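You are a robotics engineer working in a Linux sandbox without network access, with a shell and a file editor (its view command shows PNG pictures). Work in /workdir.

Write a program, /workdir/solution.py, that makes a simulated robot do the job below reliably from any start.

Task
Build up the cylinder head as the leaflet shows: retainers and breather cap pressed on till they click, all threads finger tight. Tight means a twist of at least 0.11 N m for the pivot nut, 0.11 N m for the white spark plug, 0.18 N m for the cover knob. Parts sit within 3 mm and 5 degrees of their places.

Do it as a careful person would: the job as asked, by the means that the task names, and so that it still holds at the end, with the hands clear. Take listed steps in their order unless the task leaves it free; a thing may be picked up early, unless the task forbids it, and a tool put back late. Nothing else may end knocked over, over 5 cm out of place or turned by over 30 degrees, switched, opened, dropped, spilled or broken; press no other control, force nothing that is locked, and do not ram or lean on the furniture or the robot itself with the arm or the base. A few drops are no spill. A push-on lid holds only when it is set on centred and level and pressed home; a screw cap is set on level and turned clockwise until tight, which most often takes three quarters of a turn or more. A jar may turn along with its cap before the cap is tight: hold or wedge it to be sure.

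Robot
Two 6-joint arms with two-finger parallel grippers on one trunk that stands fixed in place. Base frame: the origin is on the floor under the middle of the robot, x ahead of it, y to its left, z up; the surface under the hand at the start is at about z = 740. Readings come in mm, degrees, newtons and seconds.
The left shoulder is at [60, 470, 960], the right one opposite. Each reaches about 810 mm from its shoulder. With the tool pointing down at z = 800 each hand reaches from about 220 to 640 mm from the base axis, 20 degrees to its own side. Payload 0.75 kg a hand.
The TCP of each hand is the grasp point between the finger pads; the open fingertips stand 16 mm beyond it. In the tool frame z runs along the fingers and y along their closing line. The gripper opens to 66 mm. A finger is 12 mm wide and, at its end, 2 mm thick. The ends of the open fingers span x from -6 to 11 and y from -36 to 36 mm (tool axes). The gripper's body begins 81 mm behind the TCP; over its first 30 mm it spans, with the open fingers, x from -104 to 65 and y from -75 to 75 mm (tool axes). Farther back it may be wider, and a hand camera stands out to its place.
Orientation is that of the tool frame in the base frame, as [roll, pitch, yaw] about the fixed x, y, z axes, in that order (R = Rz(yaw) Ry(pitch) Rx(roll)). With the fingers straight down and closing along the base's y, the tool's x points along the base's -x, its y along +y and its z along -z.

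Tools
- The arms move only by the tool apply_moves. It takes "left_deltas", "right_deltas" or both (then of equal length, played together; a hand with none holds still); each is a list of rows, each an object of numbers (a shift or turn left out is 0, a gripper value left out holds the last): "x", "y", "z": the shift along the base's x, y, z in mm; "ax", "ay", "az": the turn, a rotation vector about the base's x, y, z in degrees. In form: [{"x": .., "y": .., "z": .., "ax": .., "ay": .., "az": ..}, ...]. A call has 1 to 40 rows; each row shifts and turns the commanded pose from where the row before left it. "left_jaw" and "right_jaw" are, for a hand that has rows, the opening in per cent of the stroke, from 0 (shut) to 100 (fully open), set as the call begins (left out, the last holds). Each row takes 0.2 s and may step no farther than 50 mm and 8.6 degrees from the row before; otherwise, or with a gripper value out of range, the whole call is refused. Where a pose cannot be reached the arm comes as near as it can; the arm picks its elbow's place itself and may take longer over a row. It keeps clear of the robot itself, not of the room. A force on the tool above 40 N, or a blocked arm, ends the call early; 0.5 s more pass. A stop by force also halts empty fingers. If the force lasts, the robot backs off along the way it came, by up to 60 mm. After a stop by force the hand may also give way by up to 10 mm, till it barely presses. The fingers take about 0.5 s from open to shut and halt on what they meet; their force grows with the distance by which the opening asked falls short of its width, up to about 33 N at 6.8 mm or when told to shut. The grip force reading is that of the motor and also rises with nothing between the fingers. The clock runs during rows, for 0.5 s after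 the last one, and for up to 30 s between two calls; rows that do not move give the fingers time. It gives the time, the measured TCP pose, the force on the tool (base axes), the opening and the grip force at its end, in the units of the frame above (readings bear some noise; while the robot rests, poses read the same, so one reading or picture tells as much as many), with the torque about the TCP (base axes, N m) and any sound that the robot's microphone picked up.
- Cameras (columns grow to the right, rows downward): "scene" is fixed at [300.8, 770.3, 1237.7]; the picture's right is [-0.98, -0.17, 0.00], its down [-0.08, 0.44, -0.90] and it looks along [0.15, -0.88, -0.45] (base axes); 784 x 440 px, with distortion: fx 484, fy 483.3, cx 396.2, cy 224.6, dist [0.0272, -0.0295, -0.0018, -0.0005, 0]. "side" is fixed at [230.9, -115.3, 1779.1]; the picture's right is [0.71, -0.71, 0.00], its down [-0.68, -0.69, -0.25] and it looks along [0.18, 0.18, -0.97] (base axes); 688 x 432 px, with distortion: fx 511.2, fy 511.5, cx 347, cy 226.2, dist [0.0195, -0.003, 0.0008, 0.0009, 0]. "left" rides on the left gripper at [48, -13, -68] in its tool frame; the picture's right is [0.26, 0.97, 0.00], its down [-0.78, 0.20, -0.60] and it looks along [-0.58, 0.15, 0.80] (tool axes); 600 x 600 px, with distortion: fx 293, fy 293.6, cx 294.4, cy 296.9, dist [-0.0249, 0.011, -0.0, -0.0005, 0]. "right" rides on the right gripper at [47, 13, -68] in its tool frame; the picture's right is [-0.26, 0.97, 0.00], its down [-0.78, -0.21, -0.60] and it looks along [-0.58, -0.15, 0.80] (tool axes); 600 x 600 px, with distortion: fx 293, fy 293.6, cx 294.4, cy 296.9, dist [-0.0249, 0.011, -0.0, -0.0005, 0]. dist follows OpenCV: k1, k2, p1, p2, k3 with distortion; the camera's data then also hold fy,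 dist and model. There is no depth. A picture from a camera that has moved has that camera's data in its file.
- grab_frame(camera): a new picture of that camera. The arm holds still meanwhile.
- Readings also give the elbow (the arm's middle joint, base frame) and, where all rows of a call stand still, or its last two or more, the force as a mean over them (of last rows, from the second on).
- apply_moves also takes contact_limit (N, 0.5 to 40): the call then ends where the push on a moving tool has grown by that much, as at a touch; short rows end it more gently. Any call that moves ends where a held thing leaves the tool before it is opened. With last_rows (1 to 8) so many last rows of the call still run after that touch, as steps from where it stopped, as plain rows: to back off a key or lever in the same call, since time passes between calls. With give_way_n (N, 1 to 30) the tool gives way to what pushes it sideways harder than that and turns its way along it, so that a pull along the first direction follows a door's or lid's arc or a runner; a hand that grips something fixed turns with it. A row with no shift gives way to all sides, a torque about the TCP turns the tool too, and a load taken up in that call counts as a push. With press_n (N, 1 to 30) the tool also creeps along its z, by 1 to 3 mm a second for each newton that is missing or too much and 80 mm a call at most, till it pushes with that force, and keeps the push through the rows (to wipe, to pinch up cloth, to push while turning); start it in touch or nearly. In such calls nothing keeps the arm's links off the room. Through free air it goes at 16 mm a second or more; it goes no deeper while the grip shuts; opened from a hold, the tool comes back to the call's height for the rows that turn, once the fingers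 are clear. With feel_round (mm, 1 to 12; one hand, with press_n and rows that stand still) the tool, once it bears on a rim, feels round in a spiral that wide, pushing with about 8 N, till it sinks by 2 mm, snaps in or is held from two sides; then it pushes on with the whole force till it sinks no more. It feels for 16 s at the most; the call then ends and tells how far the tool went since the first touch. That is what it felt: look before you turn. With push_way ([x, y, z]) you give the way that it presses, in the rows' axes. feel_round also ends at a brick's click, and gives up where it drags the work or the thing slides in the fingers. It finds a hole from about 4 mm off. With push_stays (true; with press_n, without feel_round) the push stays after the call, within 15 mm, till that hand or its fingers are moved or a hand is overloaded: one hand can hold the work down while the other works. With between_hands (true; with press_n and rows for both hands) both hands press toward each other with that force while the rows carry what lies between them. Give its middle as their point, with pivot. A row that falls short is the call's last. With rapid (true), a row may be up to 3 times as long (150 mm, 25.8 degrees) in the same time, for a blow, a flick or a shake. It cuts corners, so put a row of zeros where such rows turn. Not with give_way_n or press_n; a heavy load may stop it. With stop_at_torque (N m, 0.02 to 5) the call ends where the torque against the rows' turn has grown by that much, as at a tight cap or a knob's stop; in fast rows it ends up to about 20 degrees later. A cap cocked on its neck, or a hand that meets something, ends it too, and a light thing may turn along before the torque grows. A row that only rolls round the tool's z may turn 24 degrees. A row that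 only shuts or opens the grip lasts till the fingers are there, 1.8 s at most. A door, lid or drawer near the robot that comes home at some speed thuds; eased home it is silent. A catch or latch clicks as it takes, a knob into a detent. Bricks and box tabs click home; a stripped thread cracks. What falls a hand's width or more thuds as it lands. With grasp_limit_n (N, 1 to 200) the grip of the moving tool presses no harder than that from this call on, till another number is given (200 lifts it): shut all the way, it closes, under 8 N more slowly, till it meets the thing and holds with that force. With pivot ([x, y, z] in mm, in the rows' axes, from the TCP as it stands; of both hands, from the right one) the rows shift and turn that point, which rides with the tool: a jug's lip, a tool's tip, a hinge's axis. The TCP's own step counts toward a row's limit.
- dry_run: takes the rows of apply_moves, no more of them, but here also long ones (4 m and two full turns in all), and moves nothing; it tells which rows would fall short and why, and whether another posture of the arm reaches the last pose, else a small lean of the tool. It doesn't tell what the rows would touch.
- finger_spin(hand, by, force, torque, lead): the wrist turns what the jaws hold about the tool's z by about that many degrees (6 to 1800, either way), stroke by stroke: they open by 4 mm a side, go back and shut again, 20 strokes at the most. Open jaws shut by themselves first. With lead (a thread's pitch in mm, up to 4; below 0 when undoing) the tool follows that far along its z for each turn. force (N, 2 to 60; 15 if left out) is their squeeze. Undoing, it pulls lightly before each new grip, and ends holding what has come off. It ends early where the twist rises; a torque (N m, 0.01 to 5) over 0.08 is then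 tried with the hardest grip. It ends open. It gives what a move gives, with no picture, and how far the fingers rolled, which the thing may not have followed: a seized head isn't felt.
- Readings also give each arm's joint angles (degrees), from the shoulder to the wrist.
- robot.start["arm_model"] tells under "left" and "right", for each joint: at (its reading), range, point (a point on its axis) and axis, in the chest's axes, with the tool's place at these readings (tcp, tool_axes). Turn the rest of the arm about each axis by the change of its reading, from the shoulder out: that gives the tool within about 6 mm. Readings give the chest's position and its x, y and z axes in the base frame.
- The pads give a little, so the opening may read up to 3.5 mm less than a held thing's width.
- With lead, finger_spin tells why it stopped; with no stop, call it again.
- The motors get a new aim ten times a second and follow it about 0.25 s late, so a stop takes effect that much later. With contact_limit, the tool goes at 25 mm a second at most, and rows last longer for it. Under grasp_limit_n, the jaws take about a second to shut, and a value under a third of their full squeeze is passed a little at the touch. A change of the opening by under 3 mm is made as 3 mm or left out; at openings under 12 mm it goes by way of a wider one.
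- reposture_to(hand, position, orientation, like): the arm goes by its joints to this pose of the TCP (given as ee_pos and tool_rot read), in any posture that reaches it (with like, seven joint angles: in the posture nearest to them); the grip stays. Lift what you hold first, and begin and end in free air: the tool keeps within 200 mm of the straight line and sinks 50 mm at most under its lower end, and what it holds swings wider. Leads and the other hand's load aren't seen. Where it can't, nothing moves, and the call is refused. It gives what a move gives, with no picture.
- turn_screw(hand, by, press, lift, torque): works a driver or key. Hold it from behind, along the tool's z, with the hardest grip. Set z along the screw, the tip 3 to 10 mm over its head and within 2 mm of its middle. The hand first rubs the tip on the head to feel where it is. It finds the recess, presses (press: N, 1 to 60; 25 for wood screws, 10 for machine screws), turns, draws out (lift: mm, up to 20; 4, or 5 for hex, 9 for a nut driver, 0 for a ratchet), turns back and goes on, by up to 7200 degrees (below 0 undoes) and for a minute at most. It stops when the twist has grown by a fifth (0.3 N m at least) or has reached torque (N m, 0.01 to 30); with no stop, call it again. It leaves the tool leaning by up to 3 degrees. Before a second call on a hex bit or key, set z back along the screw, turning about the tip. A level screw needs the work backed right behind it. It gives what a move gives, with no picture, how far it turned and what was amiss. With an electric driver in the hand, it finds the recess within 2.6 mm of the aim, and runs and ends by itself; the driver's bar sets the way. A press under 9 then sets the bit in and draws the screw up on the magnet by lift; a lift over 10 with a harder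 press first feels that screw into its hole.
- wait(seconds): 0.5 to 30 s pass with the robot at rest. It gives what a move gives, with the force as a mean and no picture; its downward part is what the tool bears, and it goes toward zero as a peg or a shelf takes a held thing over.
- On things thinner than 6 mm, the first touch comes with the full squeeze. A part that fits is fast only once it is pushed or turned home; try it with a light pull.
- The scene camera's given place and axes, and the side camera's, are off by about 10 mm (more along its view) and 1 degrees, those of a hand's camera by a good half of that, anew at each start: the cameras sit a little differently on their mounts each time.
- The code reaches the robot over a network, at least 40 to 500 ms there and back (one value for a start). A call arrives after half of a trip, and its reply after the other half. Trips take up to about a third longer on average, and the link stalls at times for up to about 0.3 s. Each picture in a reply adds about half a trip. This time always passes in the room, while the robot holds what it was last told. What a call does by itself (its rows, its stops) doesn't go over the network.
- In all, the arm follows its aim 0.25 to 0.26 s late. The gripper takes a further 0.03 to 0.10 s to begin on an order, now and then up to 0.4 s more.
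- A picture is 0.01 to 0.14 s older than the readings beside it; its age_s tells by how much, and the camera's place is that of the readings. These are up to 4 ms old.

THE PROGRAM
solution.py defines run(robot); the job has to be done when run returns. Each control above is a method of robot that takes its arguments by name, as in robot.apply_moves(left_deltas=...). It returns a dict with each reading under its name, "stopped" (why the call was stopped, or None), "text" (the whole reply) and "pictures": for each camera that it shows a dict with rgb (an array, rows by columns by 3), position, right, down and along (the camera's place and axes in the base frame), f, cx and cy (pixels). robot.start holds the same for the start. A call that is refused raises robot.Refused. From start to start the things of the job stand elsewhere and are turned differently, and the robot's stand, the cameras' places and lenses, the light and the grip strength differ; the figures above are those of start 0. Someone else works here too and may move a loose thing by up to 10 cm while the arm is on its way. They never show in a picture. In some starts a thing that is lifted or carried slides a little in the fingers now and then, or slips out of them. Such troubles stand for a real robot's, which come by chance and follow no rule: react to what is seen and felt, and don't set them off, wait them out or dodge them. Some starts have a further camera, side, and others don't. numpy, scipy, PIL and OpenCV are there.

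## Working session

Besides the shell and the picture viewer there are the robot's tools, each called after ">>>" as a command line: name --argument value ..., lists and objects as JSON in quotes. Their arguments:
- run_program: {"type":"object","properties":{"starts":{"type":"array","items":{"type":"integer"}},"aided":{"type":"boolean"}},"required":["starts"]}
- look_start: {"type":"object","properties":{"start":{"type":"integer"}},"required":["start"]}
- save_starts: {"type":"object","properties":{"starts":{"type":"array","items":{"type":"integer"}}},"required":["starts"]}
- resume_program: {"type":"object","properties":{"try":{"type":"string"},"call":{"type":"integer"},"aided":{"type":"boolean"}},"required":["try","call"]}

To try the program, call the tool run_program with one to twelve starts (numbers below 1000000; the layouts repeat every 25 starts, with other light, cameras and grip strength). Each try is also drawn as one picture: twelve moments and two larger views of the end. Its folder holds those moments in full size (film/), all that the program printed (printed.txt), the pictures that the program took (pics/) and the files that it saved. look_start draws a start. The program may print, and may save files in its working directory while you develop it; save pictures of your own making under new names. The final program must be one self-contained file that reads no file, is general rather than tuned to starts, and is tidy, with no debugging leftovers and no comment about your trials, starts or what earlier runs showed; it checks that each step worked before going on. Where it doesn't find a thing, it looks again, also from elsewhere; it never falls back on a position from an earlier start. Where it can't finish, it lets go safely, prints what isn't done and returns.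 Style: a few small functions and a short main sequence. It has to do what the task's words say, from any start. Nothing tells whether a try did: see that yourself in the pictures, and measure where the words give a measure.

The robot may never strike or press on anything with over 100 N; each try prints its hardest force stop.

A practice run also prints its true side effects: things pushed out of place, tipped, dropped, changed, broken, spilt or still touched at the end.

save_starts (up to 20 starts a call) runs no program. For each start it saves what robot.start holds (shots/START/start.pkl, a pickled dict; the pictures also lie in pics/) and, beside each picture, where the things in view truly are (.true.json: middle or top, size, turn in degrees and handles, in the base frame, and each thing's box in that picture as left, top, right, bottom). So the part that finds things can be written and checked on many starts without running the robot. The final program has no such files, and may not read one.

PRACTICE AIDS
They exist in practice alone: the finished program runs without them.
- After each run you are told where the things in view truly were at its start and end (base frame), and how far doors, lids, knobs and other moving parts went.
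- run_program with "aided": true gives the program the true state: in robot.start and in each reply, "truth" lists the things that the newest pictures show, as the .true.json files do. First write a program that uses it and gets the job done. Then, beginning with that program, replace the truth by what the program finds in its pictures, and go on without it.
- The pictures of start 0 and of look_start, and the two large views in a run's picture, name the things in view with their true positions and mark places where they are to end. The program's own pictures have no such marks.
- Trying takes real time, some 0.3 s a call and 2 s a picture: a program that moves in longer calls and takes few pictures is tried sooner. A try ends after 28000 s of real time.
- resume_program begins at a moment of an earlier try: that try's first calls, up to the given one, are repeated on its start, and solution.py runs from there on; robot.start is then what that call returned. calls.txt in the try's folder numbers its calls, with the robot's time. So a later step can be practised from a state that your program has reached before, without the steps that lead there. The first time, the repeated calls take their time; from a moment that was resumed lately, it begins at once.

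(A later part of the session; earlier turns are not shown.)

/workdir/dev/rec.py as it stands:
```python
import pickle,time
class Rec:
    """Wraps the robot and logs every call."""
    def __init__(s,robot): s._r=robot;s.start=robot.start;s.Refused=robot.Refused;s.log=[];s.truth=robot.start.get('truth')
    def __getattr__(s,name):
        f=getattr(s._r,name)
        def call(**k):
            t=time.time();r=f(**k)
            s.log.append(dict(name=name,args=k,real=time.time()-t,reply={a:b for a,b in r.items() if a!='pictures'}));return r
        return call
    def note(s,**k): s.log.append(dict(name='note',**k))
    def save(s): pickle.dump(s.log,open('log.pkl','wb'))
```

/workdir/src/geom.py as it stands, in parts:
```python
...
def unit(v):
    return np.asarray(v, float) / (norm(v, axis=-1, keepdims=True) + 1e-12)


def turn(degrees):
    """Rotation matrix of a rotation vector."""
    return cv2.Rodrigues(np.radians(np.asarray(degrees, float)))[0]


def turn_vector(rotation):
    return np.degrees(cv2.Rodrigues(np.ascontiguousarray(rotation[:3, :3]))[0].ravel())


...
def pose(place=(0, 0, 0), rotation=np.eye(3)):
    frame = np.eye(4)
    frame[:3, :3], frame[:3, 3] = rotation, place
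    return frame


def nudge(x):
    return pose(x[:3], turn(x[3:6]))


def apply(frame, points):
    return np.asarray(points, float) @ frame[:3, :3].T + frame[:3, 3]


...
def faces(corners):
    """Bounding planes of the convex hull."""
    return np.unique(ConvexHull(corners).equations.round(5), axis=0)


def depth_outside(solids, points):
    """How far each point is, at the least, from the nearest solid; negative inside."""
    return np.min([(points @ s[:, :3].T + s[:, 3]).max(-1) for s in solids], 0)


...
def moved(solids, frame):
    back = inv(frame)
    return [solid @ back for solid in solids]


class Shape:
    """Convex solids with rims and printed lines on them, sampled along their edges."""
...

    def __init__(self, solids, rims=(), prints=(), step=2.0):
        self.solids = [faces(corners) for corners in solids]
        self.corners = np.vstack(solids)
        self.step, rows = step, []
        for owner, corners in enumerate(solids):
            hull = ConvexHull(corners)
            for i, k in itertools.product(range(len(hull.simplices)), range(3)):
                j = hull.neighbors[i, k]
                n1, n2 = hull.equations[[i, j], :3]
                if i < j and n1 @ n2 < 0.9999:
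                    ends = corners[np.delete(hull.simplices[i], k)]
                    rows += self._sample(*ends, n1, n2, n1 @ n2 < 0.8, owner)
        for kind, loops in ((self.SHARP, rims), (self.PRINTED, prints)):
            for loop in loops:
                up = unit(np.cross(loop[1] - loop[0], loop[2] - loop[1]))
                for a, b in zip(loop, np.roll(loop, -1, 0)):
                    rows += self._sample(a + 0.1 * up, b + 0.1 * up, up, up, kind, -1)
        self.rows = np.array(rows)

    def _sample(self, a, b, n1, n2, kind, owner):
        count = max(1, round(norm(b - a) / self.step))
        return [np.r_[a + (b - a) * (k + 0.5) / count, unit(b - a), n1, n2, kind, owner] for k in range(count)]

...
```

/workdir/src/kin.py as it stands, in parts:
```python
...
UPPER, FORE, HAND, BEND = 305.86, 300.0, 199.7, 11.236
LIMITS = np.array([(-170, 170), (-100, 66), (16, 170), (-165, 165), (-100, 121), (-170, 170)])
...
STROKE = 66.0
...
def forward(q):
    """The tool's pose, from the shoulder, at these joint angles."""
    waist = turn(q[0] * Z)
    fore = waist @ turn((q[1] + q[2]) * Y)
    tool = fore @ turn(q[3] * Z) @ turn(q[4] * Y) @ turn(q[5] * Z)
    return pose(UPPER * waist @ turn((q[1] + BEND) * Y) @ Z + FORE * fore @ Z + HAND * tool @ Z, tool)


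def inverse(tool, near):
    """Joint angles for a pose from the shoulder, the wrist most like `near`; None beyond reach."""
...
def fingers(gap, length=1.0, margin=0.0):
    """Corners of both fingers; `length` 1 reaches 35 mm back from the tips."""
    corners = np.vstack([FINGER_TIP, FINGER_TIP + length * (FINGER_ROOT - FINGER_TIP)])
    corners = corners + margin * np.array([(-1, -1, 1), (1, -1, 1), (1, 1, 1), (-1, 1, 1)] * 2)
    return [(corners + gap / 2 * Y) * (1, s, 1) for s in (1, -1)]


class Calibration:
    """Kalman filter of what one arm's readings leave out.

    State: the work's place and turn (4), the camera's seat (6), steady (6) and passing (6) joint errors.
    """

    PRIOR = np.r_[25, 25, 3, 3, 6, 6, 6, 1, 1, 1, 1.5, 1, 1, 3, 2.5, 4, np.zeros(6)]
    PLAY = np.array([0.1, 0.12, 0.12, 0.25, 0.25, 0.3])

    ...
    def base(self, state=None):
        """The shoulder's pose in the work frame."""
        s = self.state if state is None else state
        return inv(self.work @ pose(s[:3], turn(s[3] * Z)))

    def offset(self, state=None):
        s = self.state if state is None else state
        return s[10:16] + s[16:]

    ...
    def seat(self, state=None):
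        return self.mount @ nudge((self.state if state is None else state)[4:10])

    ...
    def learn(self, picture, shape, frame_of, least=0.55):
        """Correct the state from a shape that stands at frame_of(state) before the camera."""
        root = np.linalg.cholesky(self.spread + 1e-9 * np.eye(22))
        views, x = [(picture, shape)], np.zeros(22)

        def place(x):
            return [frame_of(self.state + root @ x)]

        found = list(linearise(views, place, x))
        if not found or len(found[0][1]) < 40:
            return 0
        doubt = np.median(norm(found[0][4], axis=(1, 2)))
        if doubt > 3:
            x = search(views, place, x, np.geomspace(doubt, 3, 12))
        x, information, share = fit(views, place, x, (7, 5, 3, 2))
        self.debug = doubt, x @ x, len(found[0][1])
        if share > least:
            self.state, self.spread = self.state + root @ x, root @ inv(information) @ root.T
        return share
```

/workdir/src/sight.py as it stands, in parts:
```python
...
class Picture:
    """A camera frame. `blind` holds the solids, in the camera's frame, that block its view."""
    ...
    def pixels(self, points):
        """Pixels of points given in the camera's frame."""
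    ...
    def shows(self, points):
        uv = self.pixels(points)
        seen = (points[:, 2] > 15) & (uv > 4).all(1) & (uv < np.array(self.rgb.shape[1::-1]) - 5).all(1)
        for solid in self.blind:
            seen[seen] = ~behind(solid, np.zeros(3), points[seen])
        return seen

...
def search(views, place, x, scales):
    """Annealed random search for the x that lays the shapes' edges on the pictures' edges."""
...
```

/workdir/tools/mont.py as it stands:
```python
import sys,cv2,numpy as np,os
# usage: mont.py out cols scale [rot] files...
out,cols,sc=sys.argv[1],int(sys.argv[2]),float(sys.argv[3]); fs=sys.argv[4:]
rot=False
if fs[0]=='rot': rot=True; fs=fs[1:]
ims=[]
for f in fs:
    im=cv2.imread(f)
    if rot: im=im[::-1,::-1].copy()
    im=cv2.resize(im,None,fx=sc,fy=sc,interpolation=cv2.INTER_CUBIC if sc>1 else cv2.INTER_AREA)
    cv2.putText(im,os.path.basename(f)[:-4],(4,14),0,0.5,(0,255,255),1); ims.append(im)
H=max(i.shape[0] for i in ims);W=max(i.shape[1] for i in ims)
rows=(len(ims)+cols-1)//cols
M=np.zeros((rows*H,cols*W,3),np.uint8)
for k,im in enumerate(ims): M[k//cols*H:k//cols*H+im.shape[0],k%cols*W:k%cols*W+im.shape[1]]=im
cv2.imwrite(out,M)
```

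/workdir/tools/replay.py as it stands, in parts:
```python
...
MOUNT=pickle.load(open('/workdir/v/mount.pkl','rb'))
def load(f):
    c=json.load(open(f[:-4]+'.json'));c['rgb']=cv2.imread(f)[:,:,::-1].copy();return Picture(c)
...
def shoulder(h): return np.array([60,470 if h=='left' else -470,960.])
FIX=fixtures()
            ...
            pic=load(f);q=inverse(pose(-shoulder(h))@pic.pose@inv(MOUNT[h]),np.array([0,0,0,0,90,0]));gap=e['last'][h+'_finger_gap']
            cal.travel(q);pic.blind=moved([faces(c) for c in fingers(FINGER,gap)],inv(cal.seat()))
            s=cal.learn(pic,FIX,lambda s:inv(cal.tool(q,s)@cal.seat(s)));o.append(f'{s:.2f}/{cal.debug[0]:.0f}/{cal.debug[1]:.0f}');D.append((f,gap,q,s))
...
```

```bash
cd /workdir; cat > /tmp/t.py <<'E'
import sys,glob; sys.path.insert(0,'/workdir/tools')
from replay import *
for d in sorted(glob.glob('runs/008_*')):
    L=[e for e in pickle.load(open(d+'/log.pkl','rb')) if e['name']=='note'];print(d)
    far=[e for e in L if e['tag']=='far'];U=np.array([e['path'][-1]-e['Q'][-1] for e in far]);D=np.sign([e['Q'][-1]-e['q0'] for e in far])
    print(' far  mid',np.array([(U[D[:,j]>0,j].mean()+U[D[:,j]<0,j].mean())/2 for j in range(6)]),'half',np.array([(U[D[:,j]>0,j].mean()-U[D[:,j]<0,j].mean())/2 for j in range(6)]),'sd',np.array([(U[D[:,j]>0,j].std()+U[D[:,j]<0,j].std())/2 for j in range(6)]))
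    for tag in('far','hold','relax'):
        E=[e for e in L if tag in (e['tag'],e['tag'][0])];Q=np.array([e['Q'] for e in E])
        if tag=='far': print(' ',tag,'drift',(Q[:,1]-Q[:,0]).std(0),(Q[:,2]-Q[:,1]).std(0));continue
        t=np.array([e['tag'][1] for e in E]);d_=np.sign(t-[e['q0'] for e in E]);err=Q[:,2]-t
        print(' ',tag,'drift',(Q[:,1]-Q[:,0]).std(0),(Q[:,2]-Q[:,1]).std(0),'bias',err.mean(0),'over',(err*d_).mean(0),'sd',(err-err.mean(0)-d_*(err*d_).mean(0)).std(0))
L=[e for e in pickle.load(open('runs/008_start3/log.pkl','rb')) if e['name']=='note']
for e in L[:15]: print(e['tag'][0],e['Q'][2]-e['q0'],e['path'][-1]-e['Q'][0],e['path'][-1]-e['Q'][2])
E
python /tmp/t.py
```

```text
runs/008_start11
 far  mid [ 0.28 -0.02 -0.67 -0.53  0.22  0.4 ] half [ 0.13  0.4   0.48 -0.13  0.21  0.03] sd [0.3  0.25 0.31 0.33 0.42 0.41]
  far drift [0.05 0.09 0.15 0.09 0.11 0.14] [0.03 0.05 0.08 0.04 0.06 0.06]
  hold drift [0.04 0.07 0.1  0.09 0.09 0.08] [0.03 0.04 0.08 0.03 0.05 0.04] bias [-0.15 -0.2  -0.05  0.42 -0.08 -0.29] over [ 0.18  0.18  0.15  0.15 -0.01  0.03] sd [0.17 0.25 0.26 0.26 0.35 0.31]
  relax drift [0.03 0.02 0.04 0.04 0.06 0.05] [0.02 0.03 0.04 0.03 0.04 0.04] bias [-0.13 -0.13 -0.    0.33 -0.21 -0.25] over [0.09 0.04 0.07 0.06 0.03 0.06] sd [0.2  0.28 0.19 0.33 0.21 0.22]
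runs/008_start3
 far  mid [ 0.56  0.07  0.51 -1.2  -1.11  0.97] half [0.16 0.34 0.22 0.06 0.22 0.24] sd [0.16 0.4  0.39 0.22 0.5  0.28]
  far drift [0.04 0.1  0.17 0.07 0.13 0.13] [0.02 0.08 0.12 0.07 0.11 0.07]
  hold drift [0.04 0.07 0.06 0.06 0.09 0.07] [0.02 0.05 0.06 0.04 0.06 0.03] bias [-0.41 -0.32 -0.77  1.06  1.03 -0.67] over [ 0.24  0.26  0.37  0.07 -0.35  0.18] sd [0.18 0.25 0.26 0.29 0.6  0.34]
  relax drift [0.04 0.04 0.05 0.04 0.1  0.05] [0.02 0.04 0.06 0.04 0.07 0.05] bias [-0.47 -0.16 -1.12  1.08  1.02 -0.74] over [ 0.02  0.05  0.51 -0.09  0.13 -0.  ] sd [0.19 0.39 0.46 0.33 0.44 0.24]
runs/008_start30
 far  mid [ 0.31  0.07 -0.45 -0.64  0.02  0.41] half [ 0.13  0.37  0.38 -0.14  0.21  0.14] sd [0.18 0.24 0.31 0.28 0.39 0.22]
  far drift [0.03 0.12 0.18 0.09 0.14 0.14] [0.03 0.03 0.06 0.04 0.05 0.03]
  hold drift [0.04 0.07 0.06 0.08 0.12 0.13] [0.03 0.04 0.06 0.03 0.05 0.04] bias [-0.24 -0.26 -0.2   0.57  0.09 -0.41] over [ 0.17  0.19  0.2   0.05 -0.03  0.11] sd [0.14 0.27 0.27 0.33 0.34 0.3 ]
  relax drift [0.02 0.03 0.05 0.05 0.07 0.04] [0.02 0.02 0.05 0.03 0.05 0.03] bias [-0.15 -0.15 -0.25  0.49  0.02 -0.3 ] over [ 0.08  0.06  0.2  -0.03  0.07  0.02] sd [0.14 0.26 0.23 0.31 0.21 0.2 ]
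f [ -8.8  -13.12  28.19   2.15 -19.36 -65.83] [ 0.39 -1.2   1.21 -1.29 -1.64  0.6 ] [ 0.44 -1.06  1.02 -1.32 -1.5   0.76]
relax [-0.44 -0.09 -0.71  1.66  1.55 -0.98] [ 0.51 -0.38  0.12 -1.46 -1.33  0.96] [ 0.55 -0.35  0.26 -1.48 -1.41  1.  ]
relax [-0.52 -0.13 -1.4   1.25  1.63 -0.88] [ 0.62 -0.34  0.71 -1.43 -1.08  0.87] [ 0.65 -0.36  0.76 -1.49 -1.33  0.9 ]
relax [-1.   -0.06 -1.38  1.44  0.93 -0.11] [ 0.94 -0.47  0.83 -1.43 -1.14  0.66] [ 0.92 -0.43  0.72 -1.43 -1.07  0.75]
relax [-0.14 -0.38 -1.92  1.12  0.95 -0.43] [ 0.38 -0.59  0.84 -1.23 -1.07  0.54] [ 0.39 -0.6   0.84 -1.21 -1.16  0.53]
f [-11.96  -4.9   18.18  -4.92 -19.52   6.65] [ 0.42 -0.86  0.85 -1.67 -1.51  1.81] [ 0.46 -0.72  0.6  -1.69 -1.19  1.76]
hold [ 0.25  0.08  0.01  0.8   0.2  -0.54] [ 0.77  0.53 -0.01 -1.15 -1.1   0.68] [ 0.71  0.43  0.06 -1.26 -1.17  0.77]
hold [-0.02 -0.43 -1.35  1.09  0.54 -1.18] [ 0.47 -0.98  0.03 -1.29 -1.15  0.94] [ 0.5  -0.82  0.08 -1.32 -1.16  0.98]
hold [ 0.03  0.04 -1.03  1.92  1.34 -0.68] [ 0.42  0.3  -0.37 -1.3  -0.63  0.92] [ 0.44  0.32 -0.19 -1.42 -0.75  0.99]
hold [-1.09  0.08 -1.14  2.06  0.38 -0.31] [ 0.39  0.46 -0.14 -1.31 -1.12  0.91] [ 0.43  0.45 -0.09 -1.42 -1.07  0.91]
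f [  3.62  -2.46   1.75 -13.8    4.65  45.55] [ 0.56 -0.19  0.14 -0.84 -0.1   1.14] [ 0.56 -0.12  0.06 -0.84 -0.09  1.13]
relax [-0.66 -0.76 -0.21  0.33  0.38  0.03] [ 0.4   0.17 -0.42 -0.47 -0.23  0.3 ] [ 0.42  0.18 -0.34 -0.56 -0.26  0.35]
relax [-0.94 -0.04 -0.06  0.41 -0.05 -0.1 ] [ 0.57 -0.26 -0.28 -0.53 -0.38  0.5 ] [ 0.53 -0.19 -0.23 -0.55 -0.36  0.47]
relax [-0.09 -0.1  -0.62 -0.04  0.18 -1.03] [ 0.14 -0.05 -0.   -0.75 -0.3   0.81] [ 0.16  0.03 -0.06 -0.7  -0.24  0.8 ]
relax [-0.05 -0.2  -0.7   0.08  0.51 -0.45] [ 0.2  -0.18 -0.23 -0.64 -0.16  0.73] [ 0.24 -0.05 -0.31 -0.68 -0.07  0.79]
```

```bash
cd /workdir; cat > /tmp/t.py <<'E'
import sys,glob; sys.path.insert(0,'/workdir/tools')
from replay import *
from scipy.optimize import least_squares
for d in sorted(glob.glob('runs/008_*')):
    L=[e for e in pickle.load(open(d+'/log.pkl','rb')) if e['name']=='note'];print(d)
    def true(c,x):
        T=forward(c);return inverse(pose(T[:3,3]+x[:3],T[:3,:3]@turn(x[3:6])),c)
    def grav(q): return np.array([0,forward(q)[:2,3]@unit(forward(q)[:2,3])/450,np.sin(np.radians(q[1]+q[2])),0,np.hypot(*forward(q)[:2,2]),0])
    E=[e for e in L if e['tag']=='far' or e['tag'][0]=='hold']
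    def res(x,E=E,k=1,i=2):
        o=[]
        for e in E:
            q=e['Q'][i];m=np.abs(q-e['q0'])>.25
            o.append(np.where(m,true(e['path'][0 if k and e['tag']!='far' else -1],x)-q-np.sign(q-e['q0'])*x[6:12]-grav(q)*x[12:18],np.nan))
        return np.array(o)
    s=least_squares(lambda x:np.r_[np.nan_to_num(res(x)).ravel(),x[12:]*.1,x[:3]*.02],np.zeros(18));x=s.x
    print(' off',x[:6],'slack',x[6:12],'grav',x[12:])
    for tag in('far','hold','relax'):
      for i in(0,2):
        F=[e for e in L if tag in (e['tag'],e['tag'][0])];r=res(x,F,i=i);D=np.sign([e['Q'][2]-e['q0'] for e in F]);b=np.nanmean(r*D,0)
        print('  ',tag,i,'slack',x[6:12]+b,'sd',np.nanstd(r-D*b,0))
E
python /tmp/t.py
```

```text
runs/008_start11
 off [-0.95 -0.83  5.37 -0.49 -0.86  0.03] slack [0.22 0.49 0.29 0.09 0.08 0.19] grav [ 0.   -1.23 -0.29  0.    0.07  0.  ]
   far 0 slack [0.23 0.59 0.56 0.13 0.18 0.28] sd [0.2  0.2  0.27 0.13 0.24 0.2 ]
   far 2 slack [0.2  0.5  0.37 0.06 0.11 0.18] sd [0.19 0.2  0.26 0.12 0.23 0.24]
   hold 0 slack [0.27 0.55 0.31 0.16 0.07 0.25] sd [0.15 0.19 0.21 0.15 0.22 0.24]
   hold 2 slack [0.24 0.49 0.21 0.11 0.07 0.21] sd [0.16 0.2  0.2  0.13 0.2  0.22]
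   relax 0 slack [0.23 0.49 0.24 0.07 0.06 0.11] sd [0.11 0.16 0.29 0.19 0.2  0.21]
   relax 2 slack [0.26 0.5  0.23 0.08 0.04 0.12] sd [0.11 0.16 0.31 0.17 0.19 0.2 ]
runs/008_start3
 off [-0.27  0.07 12.4  -1.17 -0.81 -0.09] slack [0.18 0.45 0.31 0.13 0.11 0.3 ] grav [ 0.   -1.17 -0.51  0.    1.01  0.  ]
   far 0 slack [0.24 0.6  0.45 0.24 0.19 0.43] sd [0.11 0.17 0.19 0.12 0.2  0.13]
   far 2 slack [0.2  0.48 0.23 0.17 0.07 0.31] sd [0.11 0.14 0.16 0.14 0.16 0.16]
   hold 0 slack [0.21 0.55 0.45 0.18 0.19 0.34] sd [0.09 0.17 0.23 0.1  0.24 0.19]
   hold 2 slack [0.15 0.43 0.37 0.12 0.13 0.29] sd [0.11 0.15 0.24 0.12 0.22 0.19]
   relax 0 slack [0.04 0.46 0.28 0.03 0.04 0.11] sd [0.28 0.18 0.3  0.13 0.18 0.2 ]
   relax 2 slack [0.05 0.47 0.25 0.03 0.02 0.13] sd [0.29 0.18 0.34 0.14 0.18 0.21]
runs/008_start30
 off [-0.49 -0.58  6.18 -0.63 -0.84  0.06] slack [0.24 0.5  0.23 0.09 0.06 0.21] grav [ 0.   -1.07 -0.34  0.   -0.21  0.  ]
   far 0 slack [0.22 0.58 0.47 0.12 0.18 0.39] sd [0.17 0.12 0.18 0.15 0.21 0.21]
   far 2 slack [0.19 0.47 0.28 0.03 0.08 0.26] sd [0.15 0.13 0.17 0.14 0.18 0.18]
   hold 0 slack [0.32 0.6  0.28 0.19 0.09 0.21] sd [0.1  0.14 0.19 0.14 0.2  0.16]
   hold 2 slack [0.28 0.53 0.18 0.14 0.03 0.18] sd [0.1  0.17 0.19 0.12 0.18 0.12]
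   relax 0 slack [0.32 0.54 0.25 0.1  0.05 0.17] sd [0.06 0.14 0.21 0.14 0.15 0.16]
   relax 2 slack [0.33 0.53 0.3  0.09 0.07 0.16] sd [0.05 0.12 0.17 0.18 0.16 0.15]
```

```bash
cd /workdir; cat > /tmp/t.py <<'E'
import sys,glob; sys.path.insert(0,'/workdir/tools')
from replay import *
OFF={'11':[-0.95,-0.83,5.37,-0.49,-0.86,0.03],'3':[-0.27,0.07,12.4,-1.17,-0.81,-0.09],'30':[-0.49,-0.58,6.18,-0.63,-0.84,0.06]}
for d in sorted(glob.glob('runs/008_*')):
    L=pickle.load(open(d+'/log.pkl','rb'));x=np.array(OFF[d.split('start')[1]]);U=[];Tq=[];G=[];F=[]
    for i,e in enumerate(L):
        if e['name']!='note': continue
        r=L[i-1]['reply'];q=e['Q'][2];T=forward(e['path'][-1]);c=inverse(pose(T[:3,3]+x[:3],T[:3,:3]@turn(x[3:6])),q);T=forward(q)
        J=np.array([np.r_[(forward(q+1e-3*k)-T)[:3,3]/1000,np.radians(turn_vector(forward(q+1e-3*k)@inv(T)))]/np.radians(1e-3) for k in np.eye(6)])
        Tq.append(J@np.r_[r.get('right_mean force',r['right_force']),r['right_wrist_torque']]);U.append(c-q);G.append(np.hypot(*T[:2,3])/450)
    U,Tq,G=map(np.array,(U,Tq,G));o=[]
    for j in range(6):
        M=np.c_[U[:,j],np.ones(len(U)),G];s=np.linalg.lstsq(M,Tq[:,j],rcond=None)[0];o.append(f'k {np.degrees(s[0]):.0f} res {np.std(M@s-Tq[:,j]):.2f}/{np.std(Tq[:,j]):.2f} m {Tq[:,j].mean():.2f}')
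    print(d[9:],' | '.join(o))
print(L[i-1]['reply']['text'])
E
python /tmp/t.py
```

```text
start11 k -30 res 0.17/0.21 m -0.02 | k -27 res 0.62/0.66 m 0.29 | k -189 res 1.28/1.71 m -0.25 | k -6 res 0.11/0.11 m 0.00 | k -4 res 1.00/1.01 m -0.31 | k -7 res 0.06/0.07 m 0.02
start3 k -39 res 0.13/0.19 m 0.04 | k -33 res 0.57/0.62 m 0.66 | k -169 res 1.14/1.46 m 0.46 | k -8 res 0.10/0.10 m 0.00 | k -18 res 0.91/0.92 m -0.02 | k -7 res 0.05/0.06 m 0.03
start30 k -42 res 0.11/0.20 m 0.00 | k -33 res 0.52/0.57 m 0.43 | k -207 res 0.99/1.42 m -0.02 | k -18 res 0.11/0.12 m 0.03 | k -9 res 0.90/0.92 m -0.21 | k -10 res 0.06/0.07 m 0.03
time_s: 337.4
left_ee_pos: [350.3, 268.3, 1002.4]
left_tool_rot: [179.6, -0.8, 179.7]
left_force: [-1.2, -0.1, 0.2]
left_mean force: [-0.05, 0.08, -0.13]
left_wrist_torque: [0.0, 0.0, 0.03]
left_finger_gap: 66.0
left_gripper_force: 0.0
left_joint angles: [34.7, 0.6, 0.0, 100.5, 0.1, 80.0, 34.3]
left_elbow: [111.2, 434.0, 1258.9]
right_ee_pos: [409.7, -124.1, 958.4]
right_tool_rot: [178.8, 6.6, -149.5]
right_force: [1.0, 0.3, -2.9]
right_mean force: [1.31, 0.81, -3.94]
right_wrist_torque: [0.08, -0.02, -0.11]
right_finger_gap: 66.0
right_gripper_force: 0.0
right_joint angles: [44.9, 23.3, 0.0, 77.3, -0.5, 72.7, 14.4]
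right_elbow: [183.0, -347.9, 1211.9]
chest position: [-0.0, 0.1, 960.2]
chest axes: [[1.0, 0.0, 0.0], [0.0, 1.0, 0.0], [0.0, 0.0, 1.0]]
```

```bash
cd /workdir
cd src; cat > arm.py <<'E'
from kin import *

# ---------------------------------------------------------------- moving and looking

SLACK = np.array([0.25, 0.52, 0.3, 0.1, 0.08, 0.18])
PAD = np.array([3.5, 0, 10])


class Setback(Exception):
    """A step went otherwise than planned."""


def sag(q):
    return np.array([0, -norm(forward(q)[:2, 3]) / 390, -0.4 * np.sin(np.radians(q[1] + q[2])), 0, 0, 0])


def box_points(low, high, step):
    axes = [np.linspace(a, b, max(2, round((b - a) / step) + 1)) for a, b in zip(low, high)]
    return np.array(list(itertools.product(*axes)))


BODY = np.vstack([box_points((-30, -75, -111), (30, 75, -81), 25), box_points((-106, -25, -130), (-30, 25, -81), 25),
                  box_points((30, -35, -100), (68, 35, -62), 25), box_points((-35, -35, -230), (35, 35, -130), 35)])


def hand_points(gap):
    """Points all over the gripper, in the tool's frame."""
    rings = [finger[4:] for length in (0, 0.15, 0.3, 0.5, 0.75, 1, 1.4, 1.9) for finger in fingers(gap, length)]
    return np.vstack([BODY, *rings, *[(r + np.roll(r, 1, 0)) / 2 for r in rings]])


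class Arm:
    def __init__(self, robot, side, work, scene):
        self.robot, self.side, self.scene, start = robot, side, scene, robot.start
        self.shoulder = start["chest position"] + np.array(start["arm_model"][side]["point"][1])
        self.q, self.lead, self.held = np.array([0, 0, 90, 0, 90, 0]), np.zeros(6), None
        self.read(start)
        mount = inv(pose(self.shoulder) @ forward(self.q)) @ Picture(start["pictures"][side]).pose
        self.cal = Calibration(pose(-self.shoulder) @ work, mount)

    def read(self, reply):
        roll, pitch, yaw = reply[self.side + "_tool_rot"]
        tool = pose(reply[self.side + "_ee_pos"] - self.shoulder, turn(yaw * Z) @ turn(pitch * Y) @ turn(roll * X))
        told = np.array(reply[self.side + "_joint angles"])[[0, 1, 3, 4, 5, 6]]
        told = told * ((-1, 1, 1, -1, 1, -1) if self.side == "left" else 1)
        q = inverse(tool, told)
        self.q = told if q is None or np.abs(q - told).max() > 0.5 else q
        self.gap, self.reply = reply[self.side + "_finger_gap"], reply

    @property
    def tool(self):
        return self.cal.tool(self.q)

    def joints(self, tool, near=None):
        """The readings at which the tool truly has this pose; None if it can't."""
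        q = inverse(inv(self.cal.base()) @ tool, np.zeros(6) if near is None else near)
        if q is None:
            return None
        q = q - self.cal.offset()
        return q if ((LIMITS[:, 0] < q) & (q < LIMITS[:, 1])).all() else None

    def call(self, name, **arguments):
        self.read(getattr(self.robot, name)(**arguments))
        return self.reply

    def move(self, path, pace=1.0, rest=1, jaw=None, **options):
        """Run through joint targets, leading each joint by its friction's slack."""
        start, lead = self.q, self.lead
        aims, here = [start + lead], start
        for q in path:
            lead = np.where(np.abs(q - here) > 0.04, np.sign(q - here) * SLACK, lead)
            way = norm((forward(q) - forward(here))[:3, 3])
            count = int(max(way / 36, np.abs(q - here).sum() / 14, norm(turn_vector(forward(q) @ inv(forward(here)))) / 6.5) / pace) + 1
            aims += [here + lead + (q - here) * (k + 1) / count for k in range(count)]
            here = q
        poses = [forward(q + sag(q)) for q in aims]
        steps = [np.r_[(b - a)[:3, 3], turn_vector(b @ inv(a))] for a, b in zip(poses, poses[1:])]
        rows = [dict(zip(("x", "y", "z", "ax", "ay", "az"), map(float, step))) for step in steps] + [{}] * rest
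        if jaw is not None:
            options[self.side + "_jaw"] = float(np.clip(100 * jaw / STROKE, 0, 100))
        for k in range(0, len(rows), 40):
            if self.call("apply_moves", **{self.side + "_deltas": rows[k:k + 40]}, **options)["stopped"]:
                self.lead = np.zeros(6)
                return False
        self.lead = np.clip(aims[-1] - self.q, -SLACK, SLACK)
        return True

    def line(self, start, goal, near):
        """Joint targets along the straight way between two poses."""
        shift, spin = (goal - start)[:3, 3], turn_vector(goal @ inv(start))
        count, path = int(max(norm(shift) / 20, norm(spin) / 6)) + 1, []
        for t in np.arange(1, count + 1) / count:
            near = self.joints(pose(start[:3, 3] + t * shift, turn(t * spin) @ start[:3, :3]), near)
            if near is None:
                raise Setback("a pose is out of reach")
            path.append(near)
        return path

    def glide(self, goal, **options):
        return self.move(self.line(self.tool, goal, self.q), **options)

    def settle(self, goal, within=(0.6, 1.0), tries=5):
        """Small corrections till the pads are that near, sideways and in height, to where they should be."""
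        for _ in range(tries):
            miss = apply(goal, PAD) - apply(self.tool, PAD)
            if norm(miss[:2]) < within[0] and abs(miss[2]) < within[1]:
                return True
            self.glide(goal)
        return False

    def grip(self, gap, **options):
        self.move([], rest=5 if options else 3, jaw=gap, **options)

    def points(self, gap=None):
        points = hand_points(self.gap if gap is None else gap)
        return points if self.held is None else np.vstack([points, apply(self.hold, self.held.kind.shape.corners)])

    def raised(self, q, rise):
        """Joints with the wrist that much higher, and drawn in where the reach ends."""
        wrist = forward(q)[:3, 3] - HAND * forward(q)[:3, 2] + rise * Z
        out = norm(wrist[:2])
        wrist[:2] *= min(out - 0.25 * rise, np.sqrt(max(590 ** 2 - wrist[2] ** 2, 0))) / out
        high = inverse(pose(wrist + HAND * forward(q)[:3, 2], forward(q)[:3, :3]), q)
        return np.r_[high[:3], q[3], np.clip(q[4] + (q - high)[1:3].sum() * (abs(q[3]) < 45), *LIMITS[4]), q[5]]

    def travel(self, goal, jaw=None):
        """Go to joint angles by the lowest way that keeps clear of the room."""
        points, solids = self.points(max(self.gap, jaw or 0)), self.scene.obstacles(self.held)

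        def room(q):
            return depth_outside(solids, apply(self.cal.tool(q), points)).min()

        need = min(20, room(self.q) - 4, room(goal) - 4)
        rises = sorted(itertools.product((0, 40, 80, 130, 190, 260), repeat=2), key=sum)
        for up, down in rises:
            path = [self.raised(self.q, up)] * (up > 0) + [self.raised(goal, down)] * (down > 0) + [goal]
            legs = zip([self.q] + path, path)
            if all(room(a + t * (b - a)) > need for a, b in legs for t in np.linspace(0, 1, int(np.abs(b - a).max() / 2) + 2)):
                if self.move(path, jaw=jaw):
                    return
                raise Setback("the arm was stopped on its way: " + self.reply["stopped"])
        raise Setback("no free way")

    def snap(self):
        picture = Picture(self.robot.grab_frame(camera=self.side)["pictures"][self.side])
        q = inverse(pose(-self.shoulder) @ picture.pose @ inv(self.cal.mount), self.q)
        if q is not None and np.abs(q - self.q).max() < 2:
            self.q = q
        self.cal.travel(self.q)
        return picture

    def look(self, fit_fingers=False):
        """A picture whose pose, in the work frame, is fitted to the fixtures in it."""
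        picture, cal = self.snap(), self.cal
        if fit_fingers:
            picture.finger_share = cal.learn(picture, Shape(fingers(self.gap, 0.85), step=1.5), lambda s: inv(cal.seat(s)))
        picture.fingers = moved([faces(f) for f in fingers(self.gap, 2.2, 0.5)], inv(cal.seat()))
        picture.blind = list(picture.fingers)
        if self.held is not None:
            picture.blind += moved(self.held.kind.shape.solids, inv(cal.seat()) @ self.hold)
        picture.share = cal.learn(picture, self.scene.fixtures, lambda s: inv(cal.tool(self.q, s) @ cal.seat(s)))
        picture.pose, picture.blind = self.tool @ cal.seat(), picture.fingers
        return picture
E
cd ..; python - <<'E'
import pickle
st=pickle.load(open('shots/11/start.pkl','rb'));print(st['arm_model']['left']['point'],st['arm_model']['right']['point'],st['chest position'],list(st))
E
python tools/mont.py v/a.png 3 1.0 rot runs/004_start11/pics/{064_right,071_right,069_right,038_right,096_left,101_left}.png
```

```text
[[60.0, 470.0, -48.1], [60.0, 470.0, 0.0], [60.0, 470.0, 0.0], [186.7, 281.7, 205.1], [297.7, 116.7, 226.3], [353.2, 34.2, 236.9], [351.5, 36.5, 132.2]] [[60.0, -470.0, -48.0], [60.0, -470.0, 0.0], [60.0, -470.0, 0.0], [71.9, -463.2, 305.5], [245.8, -364.8, 314.7], [332.8, -315.6, 319.3], [330.9, -316.7, 214.6]] [-0.1, 0.0, 960.1] ['stopped', 'text', 'time_s', 'left_ee_pos', 'left_tool_rot', 'left_force', 'left_wrist_torque', 'left_finger_gap', 'left_gripper_force', 'left_joint angles', 'left_elbow', 'right_ee_pos', 'right_tool_rot', 'right_force', 'right_wrist_torque', 'right_finger_gap', 'right_gripper_force', 'right_joint angles', 'right_elbow', 'chest position', 'chest axes', 'pictures', 'arm_model']
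```

```bash
cd /workdir; sed -i 's/self.shoulder = start\["chest position"\] + np.array(start\["arm_model"\]\[side\]\["point"\]\[1\])/self.shoulder = np.round(np.add(start["chest position"], start["arm_model"][side]["point"][1]))/' src/arm.py
cat > tools/trackall.py <<'E'
import sys; sys.path.insert(0,'/workdir/tools')
from replay import *
out={}
for d in ['runs/004_start11']+sorted(glob.glob('runs/005_*')):
    L=pickle.load(open(d+'/log.pkl','rb'));s=int(d.split('start')[1])%25;G=[e for e in L if e['name']=='grab_frame']
    th={}
    for f in glob.glob(f'shots/{s}/pics/*.true.json'):
        for t in json.load(open(f))['things']: th[(t['name'],tuple(t['centre']))]=t
    H=np.array([k[1] for k in th if 'head' in k[0]][0])*(1,1,0)+750*Z
    fs=[f for f in sorted(glob.glob(d+'/pics/*.png')) if '000_' not in f];assert len(fs)==len(G);D=[]
    for h in('left','right'):
      cal=Calibration(pose(H-shoulder(h)),MOUNT[h])
      for rep in range(2):
        first=True
        for f,e in zip(fs,G):
            if h not in f[-10:]: continue
            pic=load(f);q=inverse(pose(-shoulder(h))@pic.pose@inv(MOUNT[h]),np.array([0,0,0,0,90,0]));gap=e['last'][h+'_finger_gap'];cal.travel(q)
            if first and gap>60 and not rep: first=False;print(d,h,'fingers',cal.learn(pic,Shape(fingers(gap,.85),step=1.5),lambda s:inv(cal.seat(s))),cal.state[4:10])
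            pic.blind=moved([faces(c) for c in fingers(gap,2.2,.5)],inv(cal.seat()))
            if not rep and len(D)%50>12 and '004' in d and h=='right': continue
            sh=cal.learn(pic,FIX,lambda s:inv(cal.tool(q,s)@cal.seat(s)))
            if rep: D.append(dict(f=f,pose=cal.tool(q)@cal.seat(),blind=pic.blind,share=sh))
    out[d]=D,[dict(t,at=np.array(t['centre'])-H) for t in th.values()];print([round(float(e['share']),2) for e in D])
pickle.dump(out,open('v/tracked.pkl','wb'))
E
sed -i 's/fingers(FINGER,gap)/fingers(gap,2.2,.5)/' tools/replay.py; time python tools/trackall.py
```

```text
runs/004_start11 left fingers 0.5454545454545454 [0. 0. 0. 0. 0. 0.]
runs/004_start11 right fingers 0.4834710743801653 [0. 0. 0. 0. 0. 0.]
[0.91, 0.9, 0.89, 0.78, 0.79, 0.79, 0.7, 0.72, 0.87, 0.91, 0.92, 0.89, 0.0, 0.0, 0.0, 0.0, 0.0, 0.0, 0.0, 0.0, 0.0, 1.0, 0.93, 0.87, 0.85, 0.93, 0.84, 0.93, 0.89, 0.88, 0.83, 0.91, 0.9, 0.83, 0.96, 0.97, 0.93, 0.82, 0.71, 0.91, 0.89, 0.87, 0.83, 0.98, 0.89, 0.82]
runs/005_start1 left fingers 0.5950413223140496 [2.08 4.91 2.94 0.08 0.64 0.46]
runs/005_start1 right fingers 0.3884297520661157 [0. 0. 0. 0. 0. 0.]
[0.94, 0.93, 0.82, 0.93, 0.89, 0.84, 0.96, 0.92, 0.93, 0.85, 0.82, 0.82, 0.83, 0.9, 0.88, 0.78, 0.88, 0.86, 0.9, 0.87, 0.92, 0.84, 0.93]
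runs/005_start13 left fingers 0.6074380165289256 [  0.97  -1.58 -12.5   -0.42   0.15  -0.06]
runs/005_start13 right fingers 0.34297520661157027 [0. 0. 0. 0. 0. 0.]
[0.98, 0.98, 0.88, 0.97, 0.88, 0.84, 0.87, 0.87, 0.87, 0.88, 0.88, 0.93, 0.86, 0.94, 0.88, 0.86, 0.85, 0.86, 0.76, 0.82, 0.78, 0.89, 0.86, 0.91, 0.87, 0.89]
runs/005_start21 left fingers 0.6363636363636364 [-2.34  4.3  -1.56 -0.2   0.2  -0.04]
runs/005_start21 right fingers 0.5702479338842975 [-4.81  3.09  1.6  -0.37 -0.35  0.11]
[0.97, 0.98, 0.87, 0.98, 0.88, 0.84, 0.84, 0.94, 0.92, 0.9, 0.86, 0.86, 0.86, 0.89, 0.89, 0.79, 0.8, 0.83, 0.89, 0.88, 0.92, 0.94, 0.94, 0.87, 0.92]
runs/005_start3 left fingers 0.5247933884297521 [0. 0. 0. 0. 0. 0.]
runs/005_start3 right fingers 0.5413223140495868 [0. 0. 0. 0. 0. 0.]
[0.96, 0.99, 0.92, 0.99, 0.92, 0.9, 0.9, 0.91, 0.93, 0.91, 0.94, 0.95, 0.91, 0.94, 0.9, 0.85, 0.88, 0.85, 0.75, 0.79, 0.73, 0.92, 0.9, 0.95, 0.9]
runs/005_start30 left fingers 0.5702479338842975 [  0.99   0.1  -10.94   0.12   0.47  -0.46]
runs/005_start30 right fingers 0.512396694214876 [0. 0. 0. 0. 0. 0.]
[0.97, 0.99, 0.91, 0.98, 0.89, 0.81, 0.99, 0.94, 0.94, 0.86, 0.85, 0.94, 0.85, 0.82, 0.85, 0.8, 0.91, 0.87, 0.91, 0.93, 0.94, 0.88, 0.94]
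runs/005_start7 left fingers 0.5289256198347108 [0. 0. 0. 0. 0. 0.]
runs/005_start7 right fingers 0.45041322314049587 [0. 0. 0. 0. 0. 0.]
[0.96, 0.93, 0.87, 0.97, 0.84, 0.8, 0.82, 0.91, 0.92, 0.88, 0.93, 0.86, 0.94, 0.92, 0.85, 0.86, 0.89, 0.89, 0.89, 0.92, 0.9, 0.89, 0.79, 0.89]
real	3m29.332s
user	3m27.951s
sys	0m2.116s
```

```bash
cd /workdir; python - <<'E'
s=open('src/geom.py').read()
s=s.replace('def __init__(self, solids, rims=(), prints=(), step=2.0):','def __init__(self, solids, rims=(), prints=(), lines=(), step=2.0):')
s=s.replace('''        self.corners = np.vstack(solids)
''','''        self.corners = np.vstack([*solids, *lines])
''')
s=s.replace('''        self.rows = np.array(rows)
''','''        for a, b in lines:
            rows += self._sample(a, b, Z, -Z, self.SHARP, -1)
        self.rows = np.array(rows)
''')
open('src/geom.py','w').write(s)
s=open('src/kin.py').read()
s=s.replace('''class Calibration:''','''def finger_outline(gap):
    pairs = ((0, 4), (0, 1), (2, 6))
    return Shape([], lines=[finger[[a, b]] for finger in fingers(gap, 0.9) for a, b in pairs], step=1.0)


class Calibration:''')
s=s.replace('''        if doubt > 3:
            x = search(views, place, x, np.geomspace(doubt, 3, 12))
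        x, information, share = fit(views, place, x, (7, 5, 3, 2))''','''        if doubt > 4:
            x = search(views, place, x, np.geomspace(doubt, 3, int(doubt ** 0.4) + 7))
        x, information, share = fit(views, place, x, (7, 4, 2, 2))''')
open('src/kin.py','w').write(s)
s=open('src/arm.py').read()
s=s.replace('Shape(fingers(self.gap, 0.85), step=1.5)','finger_outline(self.gap)')
open('src/arm.py','w').write(s)
E
cat > /tmp/t.py <<'E'
import sys; sys.path.insert(0,'/workdir/tools')
from replay import *
out=pickle.load(open('v/handeye.pkl','rb'));m=pickle.load(open('v/fing.pkl','rb'))[1]
for k,v in out.items():
    o=[]
    for f,gap,q,s in v[2][:4]:
        cal=Calibration(np.eye(4),MOUNT[k[1]]);pic=load(f);sh=cal.learn(pic,finger_outline(gap),lambda s:inv(cal.seat(s)))
        e=inv(cal.seat())@[3.5,0,10,1]-inv(MOUNT[k[1]]@nudge(m[k]))@[3.5,0,10,1];o.append(f'{sh:.2f} {e[:3].round(1)} {norm(cal.state[7:10]-m[k][3:]):.1f}')
    print(k[0][9:],k[1][0],' | '.join(o))
E
python /tmp/t.py
cat > tools/rect.py <<'E'
import sys; sys.path.insert(0,'/workdir/tools')
from replay import *
TR=pickle.load(open('v/tracked.pkl','rb'))
def near(name,n,maxd=400,steep=0):
    c=[]
    for d,(D,th) in TR.items():
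        for t in th:
            if name not in t['name']: continue
            for e in D:
                if e['share']<.7: continue
                p=apply(inv(e['pose']),[t['at']]);pic=PIC;pic.blind=e['blind'];r=max(t['size'])*.45
                if pic.shows(apply(inv(e['pose']),t['at']+r*np.r_[np.eye(3)[:2],-np.eye(3)[:2],[[0,0,0]]])).all() and unit(e['pose'][:3,3]-t['at'])[2]>steep: c.append((norm(p),e,t))
    c.sort(key=lambda a:a[0]);return c[:n]
PIC=load('runs/004_start11/pics/108_left.png')
def rectify(e,origin,u,v,ru,rv,k=8):
    pic=load(e['f']);a,b=np.meshgrid(np.arange(-ru*k,ru*k)/k,np.arange(-rv*k,rv*k)/k)
    uv=pic.pixels(apply(inv(e['pose']),origin+a[...,None]*u-b[...,None]*v));im=cv2.remap(pic.rgb[:,:,::-1],np.float32(uv),None,cv2.INTER_CUBIC);im=(255*(im/255.)**.7).astype(np.uint8)
    for x in range(-ru//5*5,ru,5): cv2.line(im,((x+ru)*k,0),((x+ru)*k,14 if x%10 else 28),(0,255,255) if x else (0,0,255));cv2.line(im,((x+ru)*k,2*rv*k),((x+ru)*k,2*rv*k-14),(0,255,255))
    for y in range(-rv//5*5,rv,5): cv2.line(im,(0,(rv-y)*k),(14,(rv-y)*k),(0,255,255) if y else (0,0,255))
    return im
if __name__=='__main__':
    rows=[]
    for name in('plug','knob','cap'):
        ims=[]
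        for d,e,t in near(name,2,steep=.75):
            print(name,e['f'],int(d),t['yaw'],t['tilt'],t['size'],t['at']);eye=e['pose'][:3,3]
            ims.append(rectify(e,t['at'],X,Y,45,45,5));ims.append(rectify(e,t['at']+0,turn(t['yaw']*Z)@X,turn(t['yaw']*Z)@Y,45,45,5))
        rows.append(np.hstack(ims))
    cv2.imwrite('v/a.png',np.vstack(rows))
E
python tools/rect.py
```

```text
start1 l 0.99 [0. 0. 0.] 0.0 | 1.00 [-0.   0.  -0.2] 0.1 | 0.97 [-0.  -0.   0.2] 0.1 | 0.99 [0. 0. 0.] 0.2
start1 r 1.00 [-0.  0.  0.] 0.2 | 0.97 [-0.   0.1 -0.4] 0.1 | 1.00 [-0.   0.1 -0.3] 0.2 | 1.00 [-0.1 -0.   0.1] 0.1
start13 l 1.00 [ 0.   0.1 -0. ] 0.2 | 0.99 [-0.1  0.  -0. ] 0.2 | 0.97 [-0.2  0.5 -2. ] 0.9 | 1.00 [ 0.1  0.1 -0. ] 0.2
start13 r 0.98 [-0.  -0.   0.1] 0.1 | 0.99 [-0.   0.1 -0.2] 0.1 | 1.00 [0.1 0.1 0. ] 0.5 | 0.99 [-0. -0. -0.] 0.1
start21 l 1.00 [ 0.   0.  -0.1] 0.3 | 1.00 [-0.   0.1 -0.2] 0.1 | 0.94 [-0.5  1.2 -4.1] 1.6 | 0.99 [ 0.  -0.  -0.1] 0.4
start21 r 0.97 [-0.1  0.  -0.1] 0.1 | 0.97 [-0.   0.1 -0.3] 0.2 | 1.00 [-0.1  0.2 -0.7] 0.2 | 0.99 [-0.1 -0.1  0.1] 0.3
start3 l 0.99 [ 0.  -0.1  0.1] 0.1 | 0.99 [ 0.  -0.1  0.1] 0.1 | 0.96 [ 0.1 -0.2  1. ] 0.1 | 0.97 [ 0.  -0.1  0.1] 0.2
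start3 r 0.97 [-0.  -0.   0.1] 0.1 | 0.97 [-0.  -0.   0.1] 0.2 | 1.00 [ 0.1  0.1 -0.1] 0.2 | 0.99 [-0. -0.  0.] 0.1
start30 l 1.00 [ 0.   0.1 -0.2] 0.1 | 0.99 [-0. -0.  0.] 0.2 | 0.97 [-0.1  0.2 -0.5] 0.4 | 0.98 [ 0. -0. -0.] 0.2
start30 r 0.99 [-0. -0.  0.] 0.1 | 0.99 [-0.  0. -0.] 0.1 | 1.00 [-0.   0.1 -0.1] 0.2 | 0.99 [-0.  0.  0.] 0.1
start7 l 1.00 [ 0.1  0.1 -0.2] 0.3 | 1.00 [-0.   0.  -0.2] 0.1 | 1.00 [-0.2  0.6 -2.2] 0.8 | 0.99 [0.1 0.1 0.1] 0.3
start7 r 0.99 [-0.   0.1 -0. ] 0.2 | 0.95 [-0.   0.1 -0.2] 0.3 | 1.00 [ 0.1  0.4 -2.1] 0.5 | 0.99 [-0.   0.1 -0. ] 0.3
plug runs/005_start21/pics/038_right.png 247 160.0 85 [24.0, 21.0, 77.0] [  21. -217.   12.]
plug runs/005_start21/pics/040_right.png 268 160.0 85 [24.0, 21.0, 77.0] [  21. -217.   12.]
knob runs/004_start11/pics/071_right.png 140 15.0 80 [27.0, 27.0, 76.0] [ 145. -151.   -1.]
knob runs/004_start11/pics/025_right.png 170 15.0 80 [27.0, 27.0, 76.0] [ 145. -151.   -1.]
cap runs/004_start11/pics/064_right.png 122 -53.0 90 [18.0, 18.0, 24.0] [  21. -208.    9.]
cap runs/004_start11/pics/074_right.png 190 -53.0 90 [18.0, 18.0, 24.0] [  21. -208.    9.]
```

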